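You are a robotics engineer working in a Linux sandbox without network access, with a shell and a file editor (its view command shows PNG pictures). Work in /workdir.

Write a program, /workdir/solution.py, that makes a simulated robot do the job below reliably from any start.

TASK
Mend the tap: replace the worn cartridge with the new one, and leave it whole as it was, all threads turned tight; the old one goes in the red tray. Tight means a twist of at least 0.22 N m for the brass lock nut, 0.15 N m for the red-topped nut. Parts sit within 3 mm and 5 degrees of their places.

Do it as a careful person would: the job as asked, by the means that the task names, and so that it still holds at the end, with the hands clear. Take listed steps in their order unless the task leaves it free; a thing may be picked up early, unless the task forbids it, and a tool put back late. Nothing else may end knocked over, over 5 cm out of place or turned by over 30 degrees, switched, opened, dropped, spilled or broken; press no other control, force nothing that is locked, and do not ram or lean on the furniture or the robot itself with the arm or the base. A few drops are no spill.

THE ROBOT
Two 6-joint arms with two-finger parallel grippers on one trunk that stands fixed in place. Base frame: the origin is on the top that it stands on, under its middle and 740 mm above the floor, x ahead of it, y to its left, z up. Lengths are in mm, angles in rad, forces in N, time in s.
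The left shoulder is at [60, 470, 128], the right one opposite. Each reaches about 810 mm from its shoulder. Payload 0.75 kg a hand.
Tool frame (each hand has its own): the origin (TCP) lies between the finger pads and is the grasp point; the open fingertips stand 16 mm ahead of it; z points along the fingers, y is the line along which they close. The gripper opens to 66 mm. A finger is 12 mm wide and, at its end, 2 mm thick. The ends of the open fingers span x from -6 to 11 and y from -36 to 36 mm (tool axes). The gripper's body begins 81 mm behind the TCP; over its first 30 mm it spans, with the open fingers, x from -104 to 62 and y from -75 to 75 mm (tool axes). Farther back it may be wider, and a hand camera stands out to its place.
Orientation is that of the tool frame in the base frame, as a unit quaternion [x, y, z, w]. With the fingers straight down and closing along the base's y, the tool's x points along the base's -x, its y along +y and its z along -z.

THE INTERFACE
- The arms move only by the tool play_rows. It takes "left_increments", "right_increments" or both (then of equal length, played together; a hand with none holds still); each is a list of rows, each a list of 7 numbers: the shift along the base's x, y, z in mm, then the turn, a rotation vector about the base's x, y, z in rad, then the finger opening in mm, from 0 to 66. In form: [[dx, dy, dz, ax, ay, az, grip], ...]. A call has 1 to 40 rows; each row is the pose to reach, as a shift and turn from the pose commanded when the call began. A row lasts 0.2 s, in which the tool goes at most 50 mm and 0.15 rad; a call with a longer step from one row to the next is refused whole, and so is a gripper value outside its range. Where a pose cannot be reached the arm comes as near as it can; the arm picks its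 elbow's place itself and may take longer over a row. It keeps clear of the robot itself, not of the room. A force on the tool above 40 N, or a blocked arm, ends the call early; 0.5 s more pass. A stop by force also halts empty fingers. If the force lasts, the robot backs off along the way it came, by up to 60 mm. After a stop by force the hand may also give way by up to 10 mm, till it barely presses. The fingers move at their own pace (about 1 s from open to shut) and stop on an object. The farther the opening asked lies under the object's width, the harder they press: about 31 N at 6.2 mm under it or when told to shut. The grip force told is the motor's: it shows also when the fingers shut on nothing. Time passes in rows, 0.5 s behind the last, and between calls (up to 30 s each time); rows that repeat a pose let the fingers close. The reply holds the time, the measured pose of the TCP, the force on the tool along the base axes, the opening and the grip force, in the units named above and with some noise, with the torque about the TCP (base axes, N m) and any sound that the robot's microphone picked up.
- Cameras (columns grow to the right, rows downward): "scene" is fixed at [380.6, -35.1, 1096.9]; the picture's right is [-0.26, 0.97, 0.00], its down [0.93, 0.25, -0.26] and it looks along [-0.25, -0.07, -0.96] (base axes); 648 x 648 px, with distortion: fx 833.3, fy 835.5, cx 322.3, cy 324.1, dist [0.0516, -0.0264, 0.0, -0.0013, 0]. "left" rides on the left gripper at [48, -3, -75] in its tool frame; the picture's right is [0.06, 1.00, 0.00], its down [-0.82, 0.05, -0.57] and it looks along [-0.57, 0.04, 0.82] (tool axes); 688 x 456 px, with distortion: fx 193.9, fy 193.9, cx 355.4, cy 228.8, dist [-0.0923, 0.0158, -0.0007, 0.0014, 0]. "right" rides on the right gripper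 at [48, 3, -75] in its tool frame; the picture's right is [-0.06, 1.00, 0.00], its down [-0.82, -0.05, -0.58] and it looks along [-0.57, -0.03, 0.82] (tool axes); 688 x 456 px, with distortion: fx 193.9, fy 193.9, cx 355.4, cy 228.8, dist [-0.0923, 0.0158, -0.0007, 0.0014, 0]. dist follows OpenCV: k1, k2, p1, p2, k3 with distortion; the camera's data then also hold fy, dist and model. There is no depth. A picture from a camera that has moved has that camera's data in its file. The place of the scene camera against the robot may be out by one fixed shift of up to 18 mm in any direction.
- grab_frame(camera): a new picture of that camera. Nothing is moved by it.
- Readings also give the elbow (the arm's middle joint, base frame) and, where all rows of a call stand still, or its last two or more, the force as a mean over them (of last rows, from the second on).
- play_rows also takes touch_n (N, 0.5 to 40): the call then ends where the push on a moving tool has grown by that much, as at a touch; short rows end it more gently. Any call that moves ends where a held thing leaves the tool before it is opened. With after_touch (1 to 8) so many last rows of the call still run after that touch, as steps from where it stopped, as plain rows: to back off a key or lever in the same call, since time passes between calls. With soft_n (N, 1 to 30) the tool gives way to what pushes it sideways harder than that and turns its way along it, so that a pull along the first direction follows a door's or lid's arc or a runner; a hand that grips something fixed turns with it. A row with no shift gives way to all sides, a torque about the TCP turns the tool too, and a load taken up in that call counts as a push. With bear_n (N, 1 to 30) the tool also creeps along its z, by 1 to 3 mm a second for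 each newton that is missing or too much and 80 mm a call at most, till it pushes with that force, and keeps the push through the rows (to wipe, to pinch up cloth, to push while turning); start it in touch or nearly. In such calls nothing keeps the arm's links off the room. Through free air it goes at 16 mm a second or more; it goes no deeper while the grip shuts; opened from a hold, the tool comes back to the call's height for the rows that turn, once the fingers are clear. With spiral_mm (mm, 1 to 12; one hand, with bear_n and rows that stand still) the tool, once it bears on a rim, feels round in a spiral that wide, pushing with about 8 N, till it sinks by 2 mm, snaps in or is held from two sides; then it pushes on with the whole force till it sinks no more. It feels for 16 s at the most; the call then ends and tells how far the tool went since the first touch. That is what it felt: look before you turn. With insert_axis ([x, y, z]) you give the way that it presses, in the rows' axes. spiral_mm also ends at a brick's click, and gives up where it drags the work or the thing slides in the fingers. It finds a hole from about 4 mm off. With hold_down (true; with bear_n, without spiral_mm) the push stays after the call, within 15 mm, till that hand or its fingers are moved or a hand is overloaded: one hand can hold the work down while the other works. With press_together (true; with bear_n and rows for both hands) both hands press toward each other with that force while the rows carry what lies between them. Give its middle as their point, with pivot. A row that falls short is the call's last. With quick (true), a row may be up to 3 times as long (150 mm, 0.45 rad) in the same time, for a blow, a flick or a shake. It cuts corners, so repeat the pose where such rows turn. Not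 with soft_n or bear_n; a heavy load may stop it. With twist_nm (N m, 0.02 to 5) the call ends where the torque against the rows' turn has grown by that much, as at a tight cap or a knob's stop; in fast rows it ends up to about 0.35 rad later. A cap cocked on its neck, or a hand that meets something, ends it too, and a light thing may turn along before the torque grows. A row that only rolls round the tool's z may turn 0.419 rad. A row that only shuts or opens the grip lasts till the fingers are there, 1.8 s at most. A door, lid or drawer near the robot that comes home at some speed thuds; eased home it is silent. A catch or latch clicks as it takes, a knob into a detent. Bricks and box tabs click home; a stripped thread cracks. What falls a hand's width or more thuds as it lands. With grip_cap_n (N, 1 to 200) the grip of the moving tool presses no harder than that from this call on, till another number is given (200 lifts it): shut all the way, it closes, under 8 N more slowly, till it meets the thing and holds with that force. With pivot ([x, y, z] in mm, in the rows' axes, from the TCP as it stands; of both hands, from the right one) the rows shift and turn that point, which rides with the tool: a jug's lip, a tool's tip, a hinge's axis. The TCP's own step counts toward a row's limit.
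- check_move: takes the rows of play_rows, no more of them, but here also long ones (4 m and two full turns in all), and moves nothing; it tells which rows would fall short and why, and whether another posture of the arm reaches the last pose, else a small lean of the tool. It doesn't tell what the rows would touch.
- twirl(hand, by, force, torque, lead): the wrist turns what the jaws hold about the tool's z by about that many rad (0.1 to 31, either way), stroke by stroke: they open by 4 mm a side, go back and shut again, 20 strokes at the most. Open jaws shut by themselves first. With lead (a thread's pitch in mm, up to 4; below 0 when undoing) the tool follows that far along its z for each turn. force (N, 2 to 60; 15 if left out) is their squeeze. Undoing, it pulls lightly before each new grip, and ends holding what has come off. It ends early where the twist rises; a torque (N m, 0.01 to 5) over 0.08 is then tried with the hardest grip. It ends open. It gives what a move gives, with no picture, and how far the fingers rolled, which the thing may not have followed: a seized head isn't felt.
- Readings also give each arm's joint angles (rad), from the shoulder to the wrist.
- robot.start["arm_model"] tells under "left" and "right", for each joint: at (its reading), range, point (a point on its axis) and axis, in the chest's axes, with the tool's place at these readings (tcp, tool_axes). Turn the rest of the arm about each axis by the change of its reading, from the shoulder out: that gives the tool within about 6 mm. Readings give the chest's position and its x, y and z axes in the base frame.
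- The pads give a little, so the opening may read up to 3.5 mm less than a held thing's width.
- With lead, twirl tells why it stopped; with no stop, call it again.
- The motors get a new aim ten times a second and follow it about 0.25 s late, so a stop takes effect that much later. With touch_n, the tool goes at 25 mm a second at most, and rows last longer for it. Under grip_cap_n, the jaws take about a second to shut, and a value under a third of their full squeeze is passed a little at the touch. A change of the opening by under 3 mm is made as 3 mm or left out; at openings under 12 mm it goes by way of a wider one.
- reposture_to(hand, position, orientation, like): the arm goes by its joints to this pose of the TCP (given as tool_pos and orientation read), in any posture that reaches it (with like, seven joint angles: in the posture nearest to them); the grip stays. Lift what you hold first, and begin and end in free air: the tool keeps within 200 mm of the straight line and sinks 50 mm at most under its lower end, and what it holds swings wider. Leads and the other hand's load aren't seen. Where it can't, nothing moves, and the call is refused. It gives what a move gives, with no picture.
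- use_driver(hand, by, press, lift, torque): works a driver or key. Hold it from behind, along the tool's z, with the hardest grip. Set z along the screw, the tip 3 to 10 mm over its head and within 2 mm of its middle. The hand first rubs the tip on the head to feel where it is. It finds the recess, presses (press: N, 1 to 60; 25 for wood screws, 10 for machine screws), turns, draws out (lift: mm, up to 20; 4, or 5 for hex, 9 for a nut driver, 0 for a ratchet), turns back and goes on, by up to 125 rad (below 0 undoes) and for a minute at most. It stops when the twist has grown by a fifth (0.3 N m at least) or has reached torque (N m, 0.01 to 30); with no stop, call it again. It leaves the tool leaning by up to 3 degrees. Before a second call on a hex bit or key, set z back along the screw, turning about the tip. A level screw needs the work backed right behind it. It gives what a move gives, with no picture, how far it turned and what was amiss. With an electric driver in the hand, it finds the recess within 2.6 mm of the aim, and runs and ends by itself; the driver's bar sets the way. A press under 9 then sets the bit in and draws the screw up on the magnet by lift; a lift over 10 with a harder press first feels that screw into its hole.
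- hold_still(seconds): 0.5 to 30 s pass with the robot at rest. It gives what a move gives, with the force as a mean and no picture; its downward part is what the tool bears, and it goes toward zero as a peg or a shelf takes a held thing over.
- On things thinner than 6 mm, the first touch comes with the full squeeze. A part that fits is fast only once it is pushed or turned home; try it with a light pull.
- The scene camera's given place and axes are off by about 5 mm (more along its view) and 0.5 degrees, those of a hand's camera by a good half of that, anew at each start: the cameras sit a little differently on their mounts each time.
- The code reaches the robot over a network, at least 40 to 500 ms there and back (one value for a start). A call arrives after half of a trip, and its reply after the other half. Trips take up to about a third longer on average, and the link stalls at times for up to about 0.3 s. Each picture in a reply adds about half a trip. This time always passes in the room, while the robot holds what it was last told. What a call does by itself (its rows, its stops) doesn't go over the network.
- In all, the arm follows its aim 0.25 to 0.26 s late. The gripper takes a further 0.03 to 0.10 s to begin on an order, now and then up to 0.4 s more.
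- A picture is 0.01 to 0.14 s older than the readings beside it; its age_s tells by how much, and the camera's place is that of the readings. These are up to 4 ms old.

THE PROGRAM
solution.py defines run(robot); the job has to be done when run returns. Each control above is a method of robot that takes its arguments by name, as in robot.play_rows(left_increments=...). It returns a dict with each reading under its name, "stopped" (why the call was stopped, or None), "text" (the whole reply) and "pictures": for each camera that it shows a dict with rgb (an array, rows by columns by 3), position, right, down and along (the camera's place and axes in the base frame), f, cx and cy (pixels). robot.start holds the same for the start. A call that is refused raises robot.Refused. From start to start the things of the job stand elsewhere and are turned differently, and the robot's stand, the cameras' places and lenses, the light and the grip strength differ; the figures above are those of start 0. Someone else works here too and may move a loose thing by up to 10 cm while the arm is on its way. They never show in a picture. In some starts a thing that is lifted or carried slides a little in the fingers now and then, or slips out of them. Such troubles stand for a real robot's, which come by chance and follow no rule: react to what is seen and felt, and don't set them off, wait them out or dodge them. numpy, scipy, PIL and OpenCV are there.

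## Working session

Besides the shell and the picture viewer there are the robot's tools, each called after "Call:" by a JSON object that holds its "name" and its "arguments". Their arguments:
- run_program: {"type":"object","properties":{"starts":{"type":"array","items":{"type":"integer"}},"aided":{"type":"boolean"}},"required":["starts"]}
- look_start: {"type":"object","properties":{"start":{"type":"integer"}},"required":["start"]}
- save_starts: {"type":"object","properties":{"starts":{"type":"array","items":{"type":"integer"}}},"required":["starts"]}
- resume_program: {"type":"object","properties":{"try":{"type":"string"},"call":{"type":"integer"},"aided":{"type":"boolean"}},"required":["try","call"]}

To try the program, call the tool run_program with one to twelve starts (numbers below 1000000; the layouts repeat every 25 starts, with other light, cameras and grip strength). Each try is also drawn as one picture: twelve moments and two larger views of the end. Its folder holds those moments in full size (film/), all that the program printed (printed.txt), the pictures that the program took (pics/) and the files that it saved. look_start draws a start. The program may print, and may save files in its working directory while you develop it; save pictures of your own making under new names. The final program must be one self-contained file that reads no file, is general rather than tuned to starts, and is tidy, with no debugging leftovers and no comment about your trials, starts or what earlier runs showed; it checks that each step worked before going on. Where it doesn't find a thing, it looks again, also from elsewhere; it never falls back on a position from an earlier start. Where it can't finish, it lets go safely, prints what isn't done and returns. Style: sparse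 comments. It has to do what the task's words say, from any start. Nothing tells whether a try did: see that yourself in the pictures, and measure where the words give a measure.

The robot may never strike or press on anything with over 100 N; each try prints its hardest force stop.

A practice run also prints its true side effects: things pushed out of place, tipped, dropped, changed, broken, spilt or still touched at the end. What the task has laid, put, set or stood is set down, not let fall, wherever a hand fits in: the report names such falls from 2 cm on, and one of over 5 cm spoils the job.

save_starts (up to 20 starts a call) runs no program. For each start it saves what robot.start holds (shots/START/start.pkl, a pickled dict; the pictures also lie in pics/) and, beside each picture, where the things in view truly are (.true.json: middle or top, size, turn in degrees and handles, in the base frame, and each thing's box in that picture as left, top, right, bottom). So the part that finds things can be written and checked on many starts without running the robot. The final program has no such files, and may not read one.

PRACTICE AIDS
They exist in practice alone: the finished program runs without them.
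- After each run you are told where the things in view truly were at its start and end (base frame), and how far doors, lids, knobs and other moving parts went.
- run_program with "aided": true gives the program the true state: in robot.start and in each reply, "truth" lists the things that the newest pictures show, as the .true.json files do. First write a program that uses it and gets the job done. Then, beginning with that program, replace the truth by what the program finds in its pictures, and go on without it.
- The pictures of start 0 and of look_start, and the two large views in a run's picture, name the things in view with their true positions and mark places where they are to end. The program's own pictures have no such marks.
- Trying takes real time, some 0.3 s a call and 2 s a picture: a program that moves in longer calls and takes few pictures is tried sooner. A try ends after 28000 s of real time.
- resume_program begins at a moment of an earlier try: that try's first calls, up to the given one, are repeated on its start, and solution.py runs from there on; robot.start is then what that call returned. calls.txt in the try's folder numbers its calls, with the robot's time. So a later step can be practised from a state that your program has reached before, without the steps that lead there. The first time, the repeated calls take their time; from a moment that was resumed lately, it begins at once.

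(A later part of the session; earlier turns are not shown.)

```bash
cd /workdir; sed -n 900,1230p solution.py
```

```text
                way = [start, (start + p) / 2 + detour, p] if detour.any() else [start, p]
                way = np.array([[*w[:2], min(level, arm.ceiling(w))] for w in way])
                along = np.linspace(0, len(way) - 1, 25)
                path = np.array([np.interp(along, range(len(way)), c) for c in way.T]).T
                gap = min(clearance(w, a, 66, columns, arm.holds) for w, a in zip(path, np.linspace(first, yaw, 25)))
                if min(gap, 9) > best[0] + 0.5:
                    best = min(gap, 9), way
        way = best[1]
        if way[0][2] > start[2] + 2:
            arm.move(way[0], down(first))
        for w, a in zip(way[1:], np.linspace(first, yaw, len(way))[1:]):
            arm.move(w, down(a), grip=grip)
        if way[-1][2] > p[2] + 2:
            arm.move(p, down(yaw))

    def approach(self, arm, p, yaw, tilt, grip=None):
        """Brings the hand to p; a leaning one comes in along its own axis."""
        if not tilt:
            return self.travel(arm, p, yaw, grip)
        high, back = self.way_in(arm, p, yaw, tilt)
        self.travel(arm, high, yaw, grip)
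        for place in high, back, p:
            arm.move(place, down(yaw, tilt), 120)

    def rise(self, arm):
        """Draws the hand back and up, and sets it upright."""
        p, R = arm.tool()
        if R[2, 2] > -0.97 and p[2] < 70:
            arm.move(p - 70 * R[:, 2], speed=100)
            p = arm.place()
        high = np.r_[p[:2], max(p[2], min(195, arm.ceiling(p)))]
        arm.move(high, speed=100)
        if R[2, 2] > -0.97:
            arm.move(high, down(arm.yaw()))

    def park(self, arm):
        self.busy = None
        self.travel(arm, arm.from_base(shoulder(arm.hand) + [240, 30 * SIDE[arm.hand], 130]), arm.ahead())
        self.busy = None

    def look_from(self, arm, p, yaw, grip=None):
        p = arm.within_reach(p)
        self.travel(arm, p, self.best_yaw(arm, p, 66, yaw), grip)
        return arm.look()

    def find_tap(self):
        """A rough place and turn of the tap in the base frame, with the arms out of the way."""
        for arm in self.arms:
            arm.move(shoulder(arm.hand) + [240, 30 * SIDE[arm.hand], 170], down(0))
        middle = np.array([100.0, 0, 0])
        found = spot_tap(View(self.robot.grab_frame(camera='scene')['pictures']['scene']), middle, 400, [RED_MARK])
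        for arm, x, y in [(arm, x, y) for arm in self.arms for x, y in ((150, 60), (150, 200), (280, 120))]:
            if not found:
                arm.move([x, -y * SIDE[arm.hand], 290], down(0))
                found = spot_tap(arm.look(), middle, 400)
                arm.move(shoulder(arm.hand) + [240, 30 * SIDE[arm.hand], 170], down(0))
        if not found:
            raise Trouble('the tap was not found')
        return found

    def calibrate(self, arm):
        """Measures the arm against the tap from several sides; returns the pictures."""
        side, views = SIDE[arm.hand], []

        def vantage(forward, outward, z, yaw):
            p = rz(arm.ahead()) @ [forward, -side * outward, z]
            return self.look_from(arm, p, arm.ahead() + side * yaw, 66)

        for pose in ((40, 60, 270, 0), (40, 30, 250, 0.5), (80, 110, 260, 0), (20, 0, 240, 0)):
            view = vantage(*pose)
            found = spot_tap(view, np.zeros(3), 140)
            if found:
                arm.expect(arm.to_base(found[0]) * [1, 1, 0], wrap(arm.cal[3] + found[1]))
                arm.sight_fingers(view)
                if arm.sight_tap(view):
                    views.append(view)
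                    break
        else:
            raise Trouble('the %s hand did not find the tap' % arm.hand)
        poses = [(-10, 180, 230, 0.2), (130, 160, 220, 0), (70, 0, 230, 0), (0, 0, 212, 1.4), (0, 0, 202, -0.9)]
        for pose in poses if arm.ceiling(np.zeros(3)) > 210 else poses[:-1]:
            views.append(vantage(*pose))
            arm.sight_fingers(views[-1])
            arm.sight_tap(views[-1])
        if len(arm.sightings) < len(views) + 2 * 3:
            raise Trouble('the %s hand saw too little of the tap' % arm.hand)
        for view in views:
            view.pose = arm.camera(view.q)
        return views

    def survey(self):
        place, turn = self.find_tap()
        for arm in self.arms:
            arm.expect(place, turn)
        views = [view for arm in sorted(self.arms, key=lambda arm: arm.ceiling(np.zeros(3))) for view in self.calibrate(arm)]
        for view in views:
            self.bare |= view.shows('table', self.cells)
        turns = [self.handle.turn for view in views[-3:] if self.see_on_tap(view, self.handle, self.handle.seat)]
        self.handle.home_turn = np.median(turns or [0.0])
        self.see_tray(views)
        self.see(views, self.new)
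        if self.tray is None:
            self.search(self.see_tray, 'red tray')
        self.main = max(self.arms, key=lambda arm: (
            min(arm.ceiling(np.zeros(3)), 250), np.linalg.norm(arm.from_base(shoulder(arm.hand)) - self.tray)))

    def see_tray(self, views):
        """Fits the tray's square to the cells that look red both at the table's height and at the rim's."""
        red, table = (np.array([[view.shows(colour, self.cells + z * UP) for z in (0, 30)] for view in views]) for colour in ('red', 'table'))
        votes = np.sign(red.all(1).sum(0) - table.any(1).sum(0)).astype(float)
        best = 330,
        for turn in turns_in(np.pi / 2, 0.08):
            out = abs(lattice(0 * UP, 120, CELL) @ rz(turn)).max(2)
            score = cv2.filter2D(votes, -1, np.clip((70 - out) / 2.5, -1, 1) * (out < 85), borderType=cv2.BORDER_CONSTANT)
            if score.max() > best[0]:
                best = score.max(), self.cells[score > score.max() - 8].mean(0) + 4 * UP, turn
        if best[1:]:
            self.tray, self.tray_turn = best[1:]
        return bool(best[1:])

    def within_tray(self, P):
        return self.tray is not None and abs((P - self.tray) @ rz(self.tray_turn))[..., :2].max(-1) < 67

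    def grounded(self, P):
        """These places, at the height of the table, the plate or the tray's floor."""
        on_plate = (abs(P[..., :2]) < PLATE[:2]).all(-1)
        return P * [1, 1, 0] + np.where(on_plate, PLATE[2], 4.0 * self.within_tray(P))[..., None] * UP

    def hidden(self, part, p, eye):
        """Whether the tap or another part stands at p or between p and the eye."""
        columns = np.array([[0, 0, 22, 92]] + [other.column() for other in self.parts if other is not part and other.at is not None])
        ray = np.linspace(p, eye, 40)[:, None]
        return ((np.linalg.norm(ray[..., :2] - columns[:, :2], axis=2) < columns[:, 2]) & (ray[..., 2] < columns[:, 3])).any()

    def sightings(self, view, part, rest, places):
        """Where the part may lie in this way, as (score, place, turn)."""
        spread = [4, 4, 0.3, 1e-3, 1e-3, 0.15 if rest.period else 1e-3]
        shifts = lattice(0 * UP, part.radius / 2, 1.2).reshape(-1, 3)
        starts = [(part.at, part.turn)] if rest is part.rest and part.at is not None and not part.on_tap else []
        for near, _, _ in guesses(view, rest.marks, places, rest.period):
            if self.main.to_base(near)[0] > BACKDROP and not self.hidden(part, near + rest.height * UP, view.pose[0]):
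                tries = [(*align(view, part.shape, *rest.pose(near, turn), shifts), turn) for turn in turns_in(rest.period)]
                starts += [(near + shift, turn) for _, shift, turn in sorted(tries, key=lambda t: -t[0])[:3]]
        for near, turn in starts:
            p, R, share = fit_shape(view, part.shape, *rest.pose(self.grounded(near), turn), spread, (5, 3, 2, 1.5))
            turn = heading(R @ rest.R.T)
            at = p - rz(turn) @ rest.foot
            yield share * likeness(view, rest.marks, at[None], rz(turn))[0] ** 0.5, at, turn

    def see(self, views, part, middle=np.zeros(3), half=450, trust=1.06):
        """Looks for a part on the table round middle, and notes where it is and how it rests; trust favours the known rest."""
        places, best = self.grounded(lattice(middle, half, 1.5 if half < 50 else 4)), (0.42,)
        for view, rest in product(views, [part.upright] + part.toppled):
            for score, at, turn in self.sightings(view, part, rest, places):
                swing = wrap(turn - part.turn, rest.period) if rest.period else 0
                score *= trust * np.interp(abs(swing), [0.8, 2.4], [1, 0.8]) if rest is part.rest else 1
                if score > best[0]:
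                    best = score, at, rest, part.turn + swing
        if best[1:]:
            (part.at, part.rest, part.turn), part.on_tap = best[1:], False
        return bool(best[1:])

    def see_on_tap(self, view, part, highest):
        """Looks for a part on the tap's axis, from its seat up to this height, and notes where it is."""
        spread = [1.2, 1.2, 2, 1e-3, 1e-3, 0.1 if part.period else 1e-3]
        fits = [fit_shape(view, part.shape, part.axis + z * UP, rz(turn), spread)
                for z in np.arange(part.seat, max(highest, part.seat) + 1, 4) for turn in turns_in(part.period)]
        likes = [likeness(view, part.marks, p[None], R)[0] for p, R, _ in fits]
        like, (p, R, share) = max(zip(likes, fits), key=lambda f: f[1][2] * min(f[0], 0.7) ** 0.5 * (1 - 0.015 * abs(f[1][0][2] - part.seat)))
        if share * like ** 0.5 < 0.39:
            return False
        part.at, part.rest, part.turn, part.on_tap = p, part.upright, heading(R), True
        return True

    def see_perched(self, view, part):
        """Looks for a part that has caught askew on the tap, and notes how it rests there."""
        spread, best = [2, 2, 2, 0.1, 0.1, 0.1 if part.period else 1e-3], (0.36,)
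        for (out, z, tilt), turn, spin in product(part.perches, turns_in(2 * np.pi), turns_in(part.period, 0.4)):
            p, R, share = fit_shape(view, part.shape, rz(turn) @ [out, 0, z], rz(turn) @ ry(tilt) @ rz(spin), spread)
            best = max(best, (share * likeness(view, part.marks, p[None], R)[0] ** 0.5, p, R[:, 2]), key=lambda found: found[0])
        if best[1:]:
            p, axis = best[1:]
            part.rest, part.turn = Rest(part, np.arccos(axis[2])), np.arctan2(axis[1], axis[0])
            part.at = p - rz(part.turn) @ part.rest.foot
        return bool(best[1:])

    def search(self, spot, name):
        """Looks round with both hands until spot finds the thing in a picture."""
        for arm in sorted(self.arms, key=lambda arm: arm is not self.busy):
            side = SIDE[arm.hand]
            for x, y, yaw in ((170, 170, 0), (60, 190, 0.4), (260, 60, 0), (250, 280, 0), (-20, 260, 0), (200, 0, 1.2)):
                p = arm.from_base([x, -side * y, 220])
                if spot([self.look_from(arm, p, arm.ahead() + side * yaw, None if arm.holds else 66)]):
                    return
            if arm.holds:
                break
        raise Trouble('the %s was not found' % name)

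    def free_spot(self, part, arms):
        """Bare table near the tap that all these arms reach, with room for the hand.

        The strip that both arms reach is spared for passing parts from one to the other.
        """
        room = ndi.distance_transform_edt(self.bare)[::2, ::2].ravel() * CELL
        cells = self.cells[::2, ::2].reshape(-1, 3)
        columns = self.columns(arms[0], part)
        gap = (np.linalg.norm(cells[:, None, :2] - columns[:, :2], axis=2) - columns[:, 2]).min(1)
        far = {arm: np.linalg.norm((cells - arm.from_base(shoulder(arm.hand)))[:, :2], axis=1) for arm in self.arms}
        cost = np.linalg.norm(cells, axis=1) + 4 * np.maximum(70 - room, 0) + 4 * np.maximum(70 - gap, 0) + np.maximum(cells[:, 0], 0)
        cost += 2 * sum(np.clip(610 - far[arm], 0, 60) for arm in self.arms if arm not in arms)
        cost += 200 * sum(np.linalg.norm(cells - at, axis=1) < 50 for at, _ in part.missed)
        reached = np.all([(far[arm] > 220) & (far[arm] < 545) for arm in arms], 0)
        for margin in (18, 8, 4):
            fit = np.flatnonzero(reached & (np.minimum(room + 6, gap) > part.radius + margin))
            for k in fit[np.argsort(cost[fit])][:150]:
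                if all(self.landing(arm, part, cells[k])[0] > margin for arm in arms):
                    return cells[k]
        raise Trouble('no room on the table for the %s' % part.name)


class Job(Bench):
    """The handling of the parts. A held part's pose is kept in the frame of the hand at yaw 0."""

    def grip(self, arm, part, tilt=0.0):
        arm.fingers(0)
        part.lean, part.swing = tilt, part.turn - arm.yaw()
        if not part.rest.widths[0] < arm.opening < part.rest.widths[1]:
            raise Mishap('the fingers did not close on the %s' % part.name)
        arm.holds, arm.gap = part, arm.opening
        foot, R = part.rest.pose(rz(-arm.yaw()) @ (part.at - arm.place()) * [1, 0, 1], part.swing)
        part.held = ry(-tilt) @ foot, ry(-tilt) @ R

    def see_in_hand(self, arm, view, part):
        """Measures how the part sits between the fingers; False if it isn't seen there."""
        pose, (e, E) = view.pose, arm.eye()
        view.pose = down(0) @ e, down(0) @ E
        spread, best = [3, 1, 2, 2e-3, 2e-3, 0.05 if part.period else 1e-3], 0.45
        foot, R = part.held
        for shift in [(0, 0, 0)] + [(x, 0, z) for z in (-5, 0, -10) for x in (0, 5, -5)]:
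            p, Q, share = fit_shape(view, part.shape, foot + shift, R, spread, (6, 4, 2.5, 1.5))
            if share > best:
                best, part.held = share, (p, Q)
            if best > 0.6:
                break
        view.pose = pose
        return best > 0.45

    def holding_at(self, part, spot, yaw):
        """The tool's place that has the held part resting on spot."""
        (foot, R), turned = part.held, rz(yaw) @ ry(part.lean)
        return spot - np.r_[turned[:2] @ (foot + part.rest.middle * R[:, 2]), (part.body() @ turned[2]).min()]

    def grip_yaws(self, part):
        """The yaws at which the fingers close across a lying part or on its ends, or between the handle's knobs; None for any."""
        if part.rest.period == 2 * np.pi:
            return part.turn + np.pi / 2 * np.arange(-6, 7, 1 if part in (self.red, self.dome, self.lock) else 2)
        return part.turn + part.period * (np.arange(-6, 6) + 0.5) if part.period else None

    def turns_over(self, part, yaw, tilt):
        return tilt == part.rest.stroke[0] and (part.rest.tilt == np.pi or part.rest.tilt > 0 and abs(wrap(yaw - part.turn)) < 0.1)

    def merit(self, arm, part, yaw, tilt):
        """A grip counts by its clearance, by turning the part over, and by being unlike those that failed."""
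        R = down(yaw, tilt)
        alike = sum((R[:, 1] @ Q[:, 1] * (R[:, 2] @ Q[:, 2])) ** 6 for Q in part.failed_grips())
        return (min(self.leeway(arm, part, part.at, part.turn, yaw, tilt), 9) + 8 * self.turns_over(part, yaw, tilt)
                - abs(yaw - arm.ahead()) - 2 * abs(tilt) - 7 * alike)

    def grip_place(self, part, yaw, tilt):
        if tilt or part.rest.tilt:
            return part.rest.gripped_from(part.at, part.turn, yaw, tilt)
        return part.at + part.hang * UP

    def grasp(self, arm, part):
        """The yaw and tilt of the hand for taking a part from the table.

        The hand leans to turn a toppled part over, or where it has no room to come straight down.
        """
        part.turn = wrap(part.turn)
        options, p = self.grip_yaws(part), part.at + part.hang * UP
        plain = part.rest is part.upright and not part.failed_grips()
        gap = self.yaws(arm, p, part.opening, options, part)[1].max() if plain else -np.inf
        if gap < 0:
            options = arm.ahead() + np.arange(-11, 12) / 4 if options is None else options
            score, yaw, tilt = max((self.merit(arm, part, yaw, tilt), yaw, tilt)
                                   for yaw in options for tilt in np.arange(-2, 3) * part.rest.stroke[0] / 2)
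            if score > max(gap, -30):
                return yaw, tilt
            if gap < -30:
                raise Trouble('the hand cannot get at the %s' % part.name)
        wish = arm.ahead() + (part.turn - part.home_turn if part in (self.handle, self.dome) else 0)
        return self.best_yaw(arm, p, part.opening, wish, self.grip_yaws(part), part), 0.0

    def close_in(self, arm, part, yaw, tilt):
        """Brings the open fingers round a part and returns their yaw; None if a close look calls for another grasp."""
        p, rest, turn = self.grip_place(part, yaw, tilt), part.rest, part.turn
        if tilt:
            high, back = self.way_in(arm, p, yaw, tilt)
            self.travel(arm, high, yaw, part.opening)
            arm.move(high, down(yaw, tilt))
            arm.move(back, down(yaw, tilt), 120)
        else:
            self.travel(arm, np.r_[p[:2], 122], yaw, part.opening)
        view = [arm.look()]
        if not (self.see(view, part, part.at, 20, 1.7 if tilt else 1.06) or self.see(view, part, part.at, 150)):
            raise Mishap('the %s is not where it was' % part.name)
        yaw += part.turn - turn
        expected, p = p, self.grip_place(part, yaw, tilt)
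        if part.rest is not rest or abs(part.turn - turn) > 0.2 or np.linalg.norm(p - expected) > 7:
            if tilt:
                self.rise(arm)
            return None
        arm.move(np.r_[p[:2], max(part.at[2] + part.rest.top + 24, p[2] + 16)], down(yaw, tilt), tol=1.2, grip=part.opening)
        there = likeness(arm.look(), rest.marks[:-1], part.at[None], rz(part.turn))[0] > 0.3
        if not there:
            raise Mishap('the %s is no longer under the hand' % part.name)
        if not arm.lower(p, down(yaw, tilt), 7 if part.rest.tilt else 18):
            if not part.rest.tilt or arm.place()[2] - p[2] > 5 + part.rest.height / 2:
                raise Mishap('the fingers met something over the %s' % part.name)
            arm.slack()
        return yaw

    def pick(self, arm, part):
        """Takes a part from the table; False if it lies otherwise than thought."""
        at, (planned, tilt) = part.at, self.grasp(arm, part)
        try:
            yaw = self.close_in(arm, part, planned, tilt)
            if yaw is None:
                return False
            self.grip(arm, part, tilt)
        except Mishap:
```

```bash
cd /workdir; sed -n 1230,1590p solution.py
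```

```text
        except Mishap:
            part.missed.append((at, down(planned, tilt)))
            raise
        if self.turns_over(part, yaw, tilt):
            part.lean, part.swing = part.rest.stroke[1], 0.0
            part.rest = part.toppled[0] if part.rest.tilt == np.pi else part.upright
        if not part.ready():
            self.rise(arm)
        return True

    def take_off(self, arm, part):
        """Takes a part off the tap and lifts it clear."""
        z = part.at[2] + part.hang
        self.travel(arm, min(z + 25, 192) * UP, self.best_yaw(arm, z * UP, part.opening), part.opening)
        untouched = part.held is None
        if self.see_on_tap(arm.look(), part, part.at[2]) and untouched:
            part.axis = np.r_[np.clip(part.at[:2], -2.5, 2.5), 0]
        part.at = part.axis + (z - part.hang) * UP
        yaw = self.best_yaw(arm, z * UP, part.opening, options=self.grip_yaws(part))
        arm.move(part.axis + arm.place()[2] * UP, down(yaw), tol=1.2)
        if not arm.lower(part.axis + z * UP, down(yaw), 9):
            raise Mishap('the fingers met something over the %s' % part.name)
        self.grip(arm, part)
        if part.thread and untouched or not self.comes_loose(arm, part):
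            if not part.thread:
                raise Mishap('the %s did not come loose' % part.name)
            self.unscrew(arm, part, part.thread.run + 2 if untouched else 0)
        arm.move(part.axis + (part.clear + part.hang + 12) * UP, down(arm.yaw()), 60, free=False)
        part.on_tap, part.at = False, None

    def comes_loose(self, arm, part):
        start, R = arm.tool()
        for rise in (8,) if part.thread else (8, 16):
            arm.play(arm.line(start + rise * UP, R, 25))
            risen = arm.place()[2] - start[2]
            if risen > rise - 3.5 or risen > rise / 2 and arm.force[2] > -8:
                return True
        return False

    def regrip(self, arm, part, yaw):
        """Lets go of a nut on its thread and takes it again at another yaw."""
        arm.release(part.opening - 2)
        arm.roll(yaw - arm.yaw(), free=True)
        arm.settle(part.axis + (part.seat + part.hang + 0.5) * UP, down(yaw), 1.3)
        self.grip(arm, part)

    def unscrew(self, arm, part, least):
        """Undoes a nut stroke by stroke; once it has turned by least, a pull after each stroke tells if it is free."""
        low, high = self.arc(arm, arm.place(), part.opening)
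        turned = 0.0
        for _ in range(80):
            before = arm.yaw()
            arm.roll(max(high - before, 0.05))
            turned += arm.yaw() - before
            if turned > least:
                hang = arm.place()[2] - part.seat - part.thread.rise if least else part.hang
                if self.comes_loose(arm, part):
                    part.held = -hang * UP, np.eye(3)
                    return
            if turned > 2.5 * part.thread.run:
                break
            self.regrip(arm, part, low)
        raise Trouble('the %s does not come off its thread' % part.name)

    def screw_on(self, arm, part):
        """Runs a nut down in long strokes, then draws it tight in short steps.

        The twist is the wrist's torque less that of free running. A hand that strays has begun to slip round the nut.
        """
        thread = part.thread
        low, high = self.arc(arm, arm.place(), part.opening)
        turned, idle, twists, strayed = 0.0, [0.15], [0.0, 0.0], False
        arm.bear(arm.q, 4)
        for _ in range(150):
            if strayed or arm.yaw() - low < 0.1:
                self.regrip(arm, part, high)
                arm.bear(arm.q, 3)
            before = arm.yaw()
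            if turned < thread.run - 1.2 and twists[-1] < 0.12:
                arm.roll(-min(before - low, thread.run - 1 - turned), twist_nm=0.25)
            else:
                step = np.clip((thread.aim + 0.04 - twists[-1]) / thread.stiffness, 0.04, 0.2)
                arm.send([arm.aim + np.r_[0, 0, 0, 0, 0, SIDE[arm.hand] * step]], rest=1)
            turned += before - arm.yaw()
            twists.append(arm.torque[2] - np.median(idle))
            if twists[-1] < 0.08:
                idle.append(arm.torque[2])
            strayed = np.linalg.norm((arm.place() - part.axis)[:2]) > 3.2
            second, first = sorted(twists)[-2:]
            tight = (first + second) / 2 > thread.tight + 0.04
            if second >= thread.aim or tight and strayed or turned > 1.6 * thread.run or sum(np.array(twists) > thread.tight) > 8:
                break
        arm.release(part.opening)
        if not tight or turned < 0.7 * thread.run:
            raise Mishap('the %s did not run down and come tight' % part.name)

    def press_home(self, arm, part):
        """Pushes the dome down with the fingertips until it snaps in."""
        top = part.seat + part.shape.height + 19
        arm.move(part.axis + (top + 7) * UP, speed=60)
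        arm.fingers(31)
        p, R = part.axis + (top + 7) * UP, down(arm.yaw())
        arm.settle(p, R, 1.0)
        arm.lower(p - 16 * UP, R, 4, False)
        q, snapped = arm.q, False
        for force in (14, 19, 23, 27, 31):
            arm.bear(q, force)
            snapped = 'snap' in arm.reply['text'] or 'click' in arm.reply['text']
            if snapped or arm.reply['stopped']:
                break
        arm.slack()
        return snapped

    def put_on(self, arm, part):
        """Brings the held part down into its place on the tap."""
        rest = part.seat + (part.thread.rise if part.thread else 0)
        wish = part.home_turn - heading(part.held[1]) if part in (self.handle, self.dome) else arm.ahead()
        options = wish + part.period * np.arange(-4, 5) if part.period else None
        yaw = self.best_yaw(arm, (part.seat + part.hang) * UP, part.opening, wish, options)
        clear = max(part.entry + 24, part.clear + 12)
        self.travel(arm, self.holding_at(part, part.axis + clear * UP, yaw), yaw)
        for offset in ((0, 0), (0, 0), (2, 0), (-2, 0), (0, 2), (0, -2), (3, 3), (-3, -3), (3, -3), (-3, 3)):
            if not self.see_in_hand(arm, arm.look(), part):
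                raise Mishap('the %s does not sit well in the fingers' % part.name)
            if part.period:
                yaw += wrap(part.home_turn - heading(part.held[1]) - yaw, part.period)
            p, R = self.holding_at(part, part.axis + np.r_[offset, 0], yaw), down(yaw)
            arm.settle(np.r_[p[:2], arm.place()[2]], R, 2)
            stages = [(part.entry + 20, 14, True), (part.entry + 2, 4.5, True),
                      (max(part.entry - 7, rest + 3), 4.5, False), (rest + 3, 10, False), (rest - 6, 4, False)]
            all(arm.lower(p + z * UP, R, step, steer) for z, step, steer in stages)
            if arm.place()[2] - p[2] < rest + 3:
                part.on_tap, part.at = True, part.seat * UP
                return
            arm.move(np.r_[p[:2], max(p[2] + part.entry, arm.place()[2]) + 14], R, 40)
        raise Trouble('the %s does not go into its place' % part.name)

    def set_down(self, arm, part, spot, yaw):
        """Lowers the held part from just over a spot until it rests, lets go and checks it."""
        p, R = self.holding_at(part, spot, yaw), down(yaw, part.lean)
        if arm.lower(np.r_[p[:2], min(p[2] - 14, 10)], R, 4):
            raise Mishap('the %s met no support' % part.name)
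        if arm.place()[2] - p[2] > 13:
            self.bare[np.linalg.norm(self.cells - spot, axis=2) < 40] = False
            raise Mishap('the %s came down on something' % part.name)
        arm.slack()
        part.at = self.grounded(spot + arm.place() - p)
        part.turn = yaw + (heading(part.held[1]) if part.ready() else part.swing)
        arm.release(part.opening)
        if part.lean:
            self.rise(arm)
        else:
            arm.move(np.r_[arm.place()[:2], 122], R, 120)
        if not self.see([arm.look()], part, part.at, 20):
            raise Mishap('the %s is not where it was set down' % part.name)

    def set_aside(self, arm, part, arms):
        """Stands the held part on a patch of table that the hand's last picture shows to be bare."""
        for _ in range(5):
            spot = self.free_spot(part, arms)
            yaw = self.landing(arm, part, spot)[1]
            patch = np.linalg.norm(self.cells - spot, axis=2) < 29
            if arm.view.shows('table', self.cells[patch]).mean() < 0.93:
                self.see_in_hand(arm, self.look_from(arm, spot + rz(yaw) @ [55, 0, 175], yaw), part)
            if arm.view.shows('table', self.cells[patch]).mean() >= 0.93:
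                self.approach(arm, self.holding_at(part, spot + 16 * UP, yaw), yaw, part.lean)
                return self.set_down(arm, part, spot, yaw)
            self.bare[patch] = False
            if part is not self.new and not self.new.on_tap:
                self.see([arm.view], self.new, spot, 200)
        raise Trouble('no room on the table for the %s' % part.name)

    def fetch(self, part, arms):
        """Has one of these arms take the part and returns it; else brings the part within their reach."""
        if part.at is None:
            self.search(lambda views: self.see(views, part), part.name)
        order = sorted(self.arms, key=lambda arm: (arm not in arms, arm is not self.main))
        able = [arm for arm in order if arm.ceiling(part.at) > (195 if part.on_tap else 140)]
        if not able:
            raise Trouble('the %s is out of reach' % part.name)
        arm = able[0]
        if part.on_tap:
            self.take_off(arm, part)
        elif not self.pick(arm, part):
            return None
        if arm in arms and part.ready():
            return arm
        self.set_aside(arm, part, [arm, arms[0]] if part.ready() else [arm])
        return None

    def strip(self, part):
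        if part.on_tap or part.rest is not part.upright:
            arm = self.fetch(part, [self.main])
            if arm:
                self.set_aside(arm, part, [arm])
        return part.rest is part.upright

    def gate(self, arm, part):
        """A place beside the tray, and a yaw, from which the held part can go in just over the rim."""
        end, columns = self.tray + (40 + part.hanging()) * UP, self.columns(arm)
        wish, best = self.best_yaw(arm, self.tray + part.hang * UP, part.opening), (np.inf,)
        for out in ring(1, 0, 16)[1]:
            start = end + 120 * out
            facing = wrap(np.arctan2(-out[1], -out[0]) - wish)
            yaw = wish + np.clip(facing - np.clip(facing, -1.2, 1.2), -0.8, 0.8)
            gap = min(clearance(p, yaw, part.width, columns, part) for p in np.linspace(start, end, 7))
            cost = np.linalg.norm(start - arm.place()) + 30 * max(13 - gap, 0) + 150 * max(abs(facing) - 1.2, 0)
            if cost < best[0] and arm.ceiling(start) > 150 and arm.can_take(start, down(yaw)):
                best = cost, start, yaw, wish
        return best[1:] or (end, wish, wish)

    def in_tray(self, part):
        return part.at is not None and self.within_tray(part.at)

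    def scrap(self, part):
        if self.in_tray(part):
            return True
        if not any(arm.ceiling(self.tray) > 130 for arm in self.arms):
            raise Trouble('the tray is out of reach')
        arm = self.fetch(part, [arm for arm in self.arms if arm.ceiling(self.tray) > 130])
        if not arm:
            return False
        for _ in range(3):
            expected = self.tray
            gate, facing, yaw = self.gate(arm, part)
            self.travel(arm, np.r_[gate[:2], min(150, arm.ceiling(gate))], facing)
            self.see_in_hand(arm, arm.look(), part)
            if not self.see_tray([arm.view]):
                self.search(self.see_tray, 'red tray')
            if arm.ceiling(self.tray) < 100:
                self.set_aside(arm, part, self.arms)
                return False
            if np.linalg.norm(self.tray - expected) < 25:
                break
        self.travel(arm, gate, facing)
        arm.move(self.holding_at(part, self.tray + 40 * UP, yaw), down(yaw), 120)
        arm.move(self.holding_at(part, self.tray + 16 * UP, yaw), down(yaw), 120)
        self.set_down(arm, part, self.tray, yaw)
        if not arm.view.shows('red', ring(30, 0, 24)[0] + part.at).mean() > 0.4:
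            self.search(self.see_tray, 'red tray')
        return self.in_tray(part)

    def fit(self, part):
        arms = [arm for arm in self.arms if arm is self.main or part is self.new and arm.ceiling(np.zeros(3)) > 195]
        arm = self.fetch(part, arms)
        if not arm:
            return False
        self.put_on(arm, part)
        if part.thread:
            self.screw_on(arm, part)
        else:
            arm.release(part.opening)
        snapped = part is self.dome and any(self.press_home(arm, part) for _ in range(2))
        arm.move(np.r_[arm.place()[:2], 192], speed=100)
        felt = snapped or part.thread or part is self.new
        if not self.see_on_tap(arm.look(), part, part.seat + 4) or part.at[2] > part.seat + (5 if felt else 2.4):
            raise Mishap('the %s does not sit in its place' % part.name)
        return True

    def save_caught(self, arm, part):
        """Sets down a cartridge that the fingers have caught again by its neck or stem."""
        arm.slack()
        arm.fingers(0)
        if arm.opening < 4:
            return False
        arm.holds, arm.gap = part, arm.opening
        part.held = -np.interp(arm.opening, [7, 13, 21, 30], [100, 62, 50, 43]) * UP, np.eye(3)
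        part.on_tap, part.at, part.rest, part.lean = False, None, part.upright, 0.0
        self.rise(arm)
        self.set_aside(arm, part, [arm])
        return True

    def save_perched(self, arm, part):
        """Lifts a part that has caught askew off the tap and sets it on the table."""
        yaw = self.best_yaw(arm, part.at + part.hang * UP, part.opening, options=part.turn + np.pi * np.arange(-2, 3))
        p = part.rest.gripped_from(part.at, part.turn, yaw, 0) + 2 * UP
        arm.move(np.r_[p[:2], min(max(p[2] + 40, 190), arm.ceiling(p))], down(yaw), grip=66, tol=1.2)
        if not arm.lower(p, down(yaw), 12):
            raise Mishap('the fingers met something over the %s' % part.name)
        self.grip(arm, part)
        if part.rest.tilt > 1.15:
            part.rest = part.toppled[0]
        else:
            part.lean, part.rest = np.clip(-part.rest.tilt * np.cos(part.swing), -0.82, 0.66), part.upright
        part.at = None
        self.rise(arm)
        self.set_aside(arm, part, [arm])

    def recover(self, part, why):
        """Lets go after a mishap and finds the part again."""
        arm = self.busy
        if isinstance(why, Slipped) and part in (self.worn, self.new) and self.save_caught(arm, part):
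            return
        if arm.holds and not part.on_tap:
            self.rise(arm)
            arm.look()
            return self.set_aside(arm, part, [arm])
        arm.release(part.opening)
        self.rise(arm)
        near, height = arm.place() * [1, 1, 0], 212 if part is self.handle else 195
        part.on_tap, part.at, part.rest = False, None, part.upright
        views = [self.look_from(arm, height * UP, arm.ahead(), 66)] if arm.ceiling(0 * UP) > height else []
        if views and self.see_on_tap(views[0], part, part.seat + 8):
            return
        if views and self.see_perched(views[0], part):
            return self.save_perched(arm, part)
        if not self.see(views + [self.look_from(arm, near + 200 * UP, arm.ahead(), 66)], part):
            self.search(lambda views: self.see(views, part), part.name)

    def carry_out(self, step, part):
        mishap = None
        for _ in range(16):
            try:
                if mishap:
                    self.recover(part, mishap)
                    mishap = None
                if step(part):
                    return
            except Mishap as why:
                print(why)
                mishap = why
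        raise Trouble('the %s could not be handled' % part.name)

    def steps(self):
        cover = [self.red, self.handle, self.dome, self.lock]
        return ([(self.strip, part) for part in cover] + [(self.scrap, self.worn)]
                + [(self.fit, part) for part in [self.new] + cover[::-1]])

    def stand_down(self):
        """Leaves the hand that worked last empty and clear of the tap."""
        arm = self.busy
        try:
            if arm and arm.holds and not arm.holds.on_tap:
                self.rise(arm)
                self.set_aside(arm, arm.holds, [arm])
            elif arm:
                arm.release(66)
                self.rise(arm)
            if arm:
                self.park(arm)
        except (Trouble, self.robot.Refused) as why:
            print('The hand could not be put away: %s' % why)


def run(robot):
    job = Job(robot)
    todo = job.steps()
    try:
        job.survey()
        while todo:
            job.carry_out(*todo[0])
            del todo[0]
    except (Trouble, robot.Refused) as why:
        print('Stopped: %s' % why)
        print('Not done: ' + ', '.join('%s the %s' % (step.__name__, part.name) for step, part in todo))
    job.stand_down()
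```

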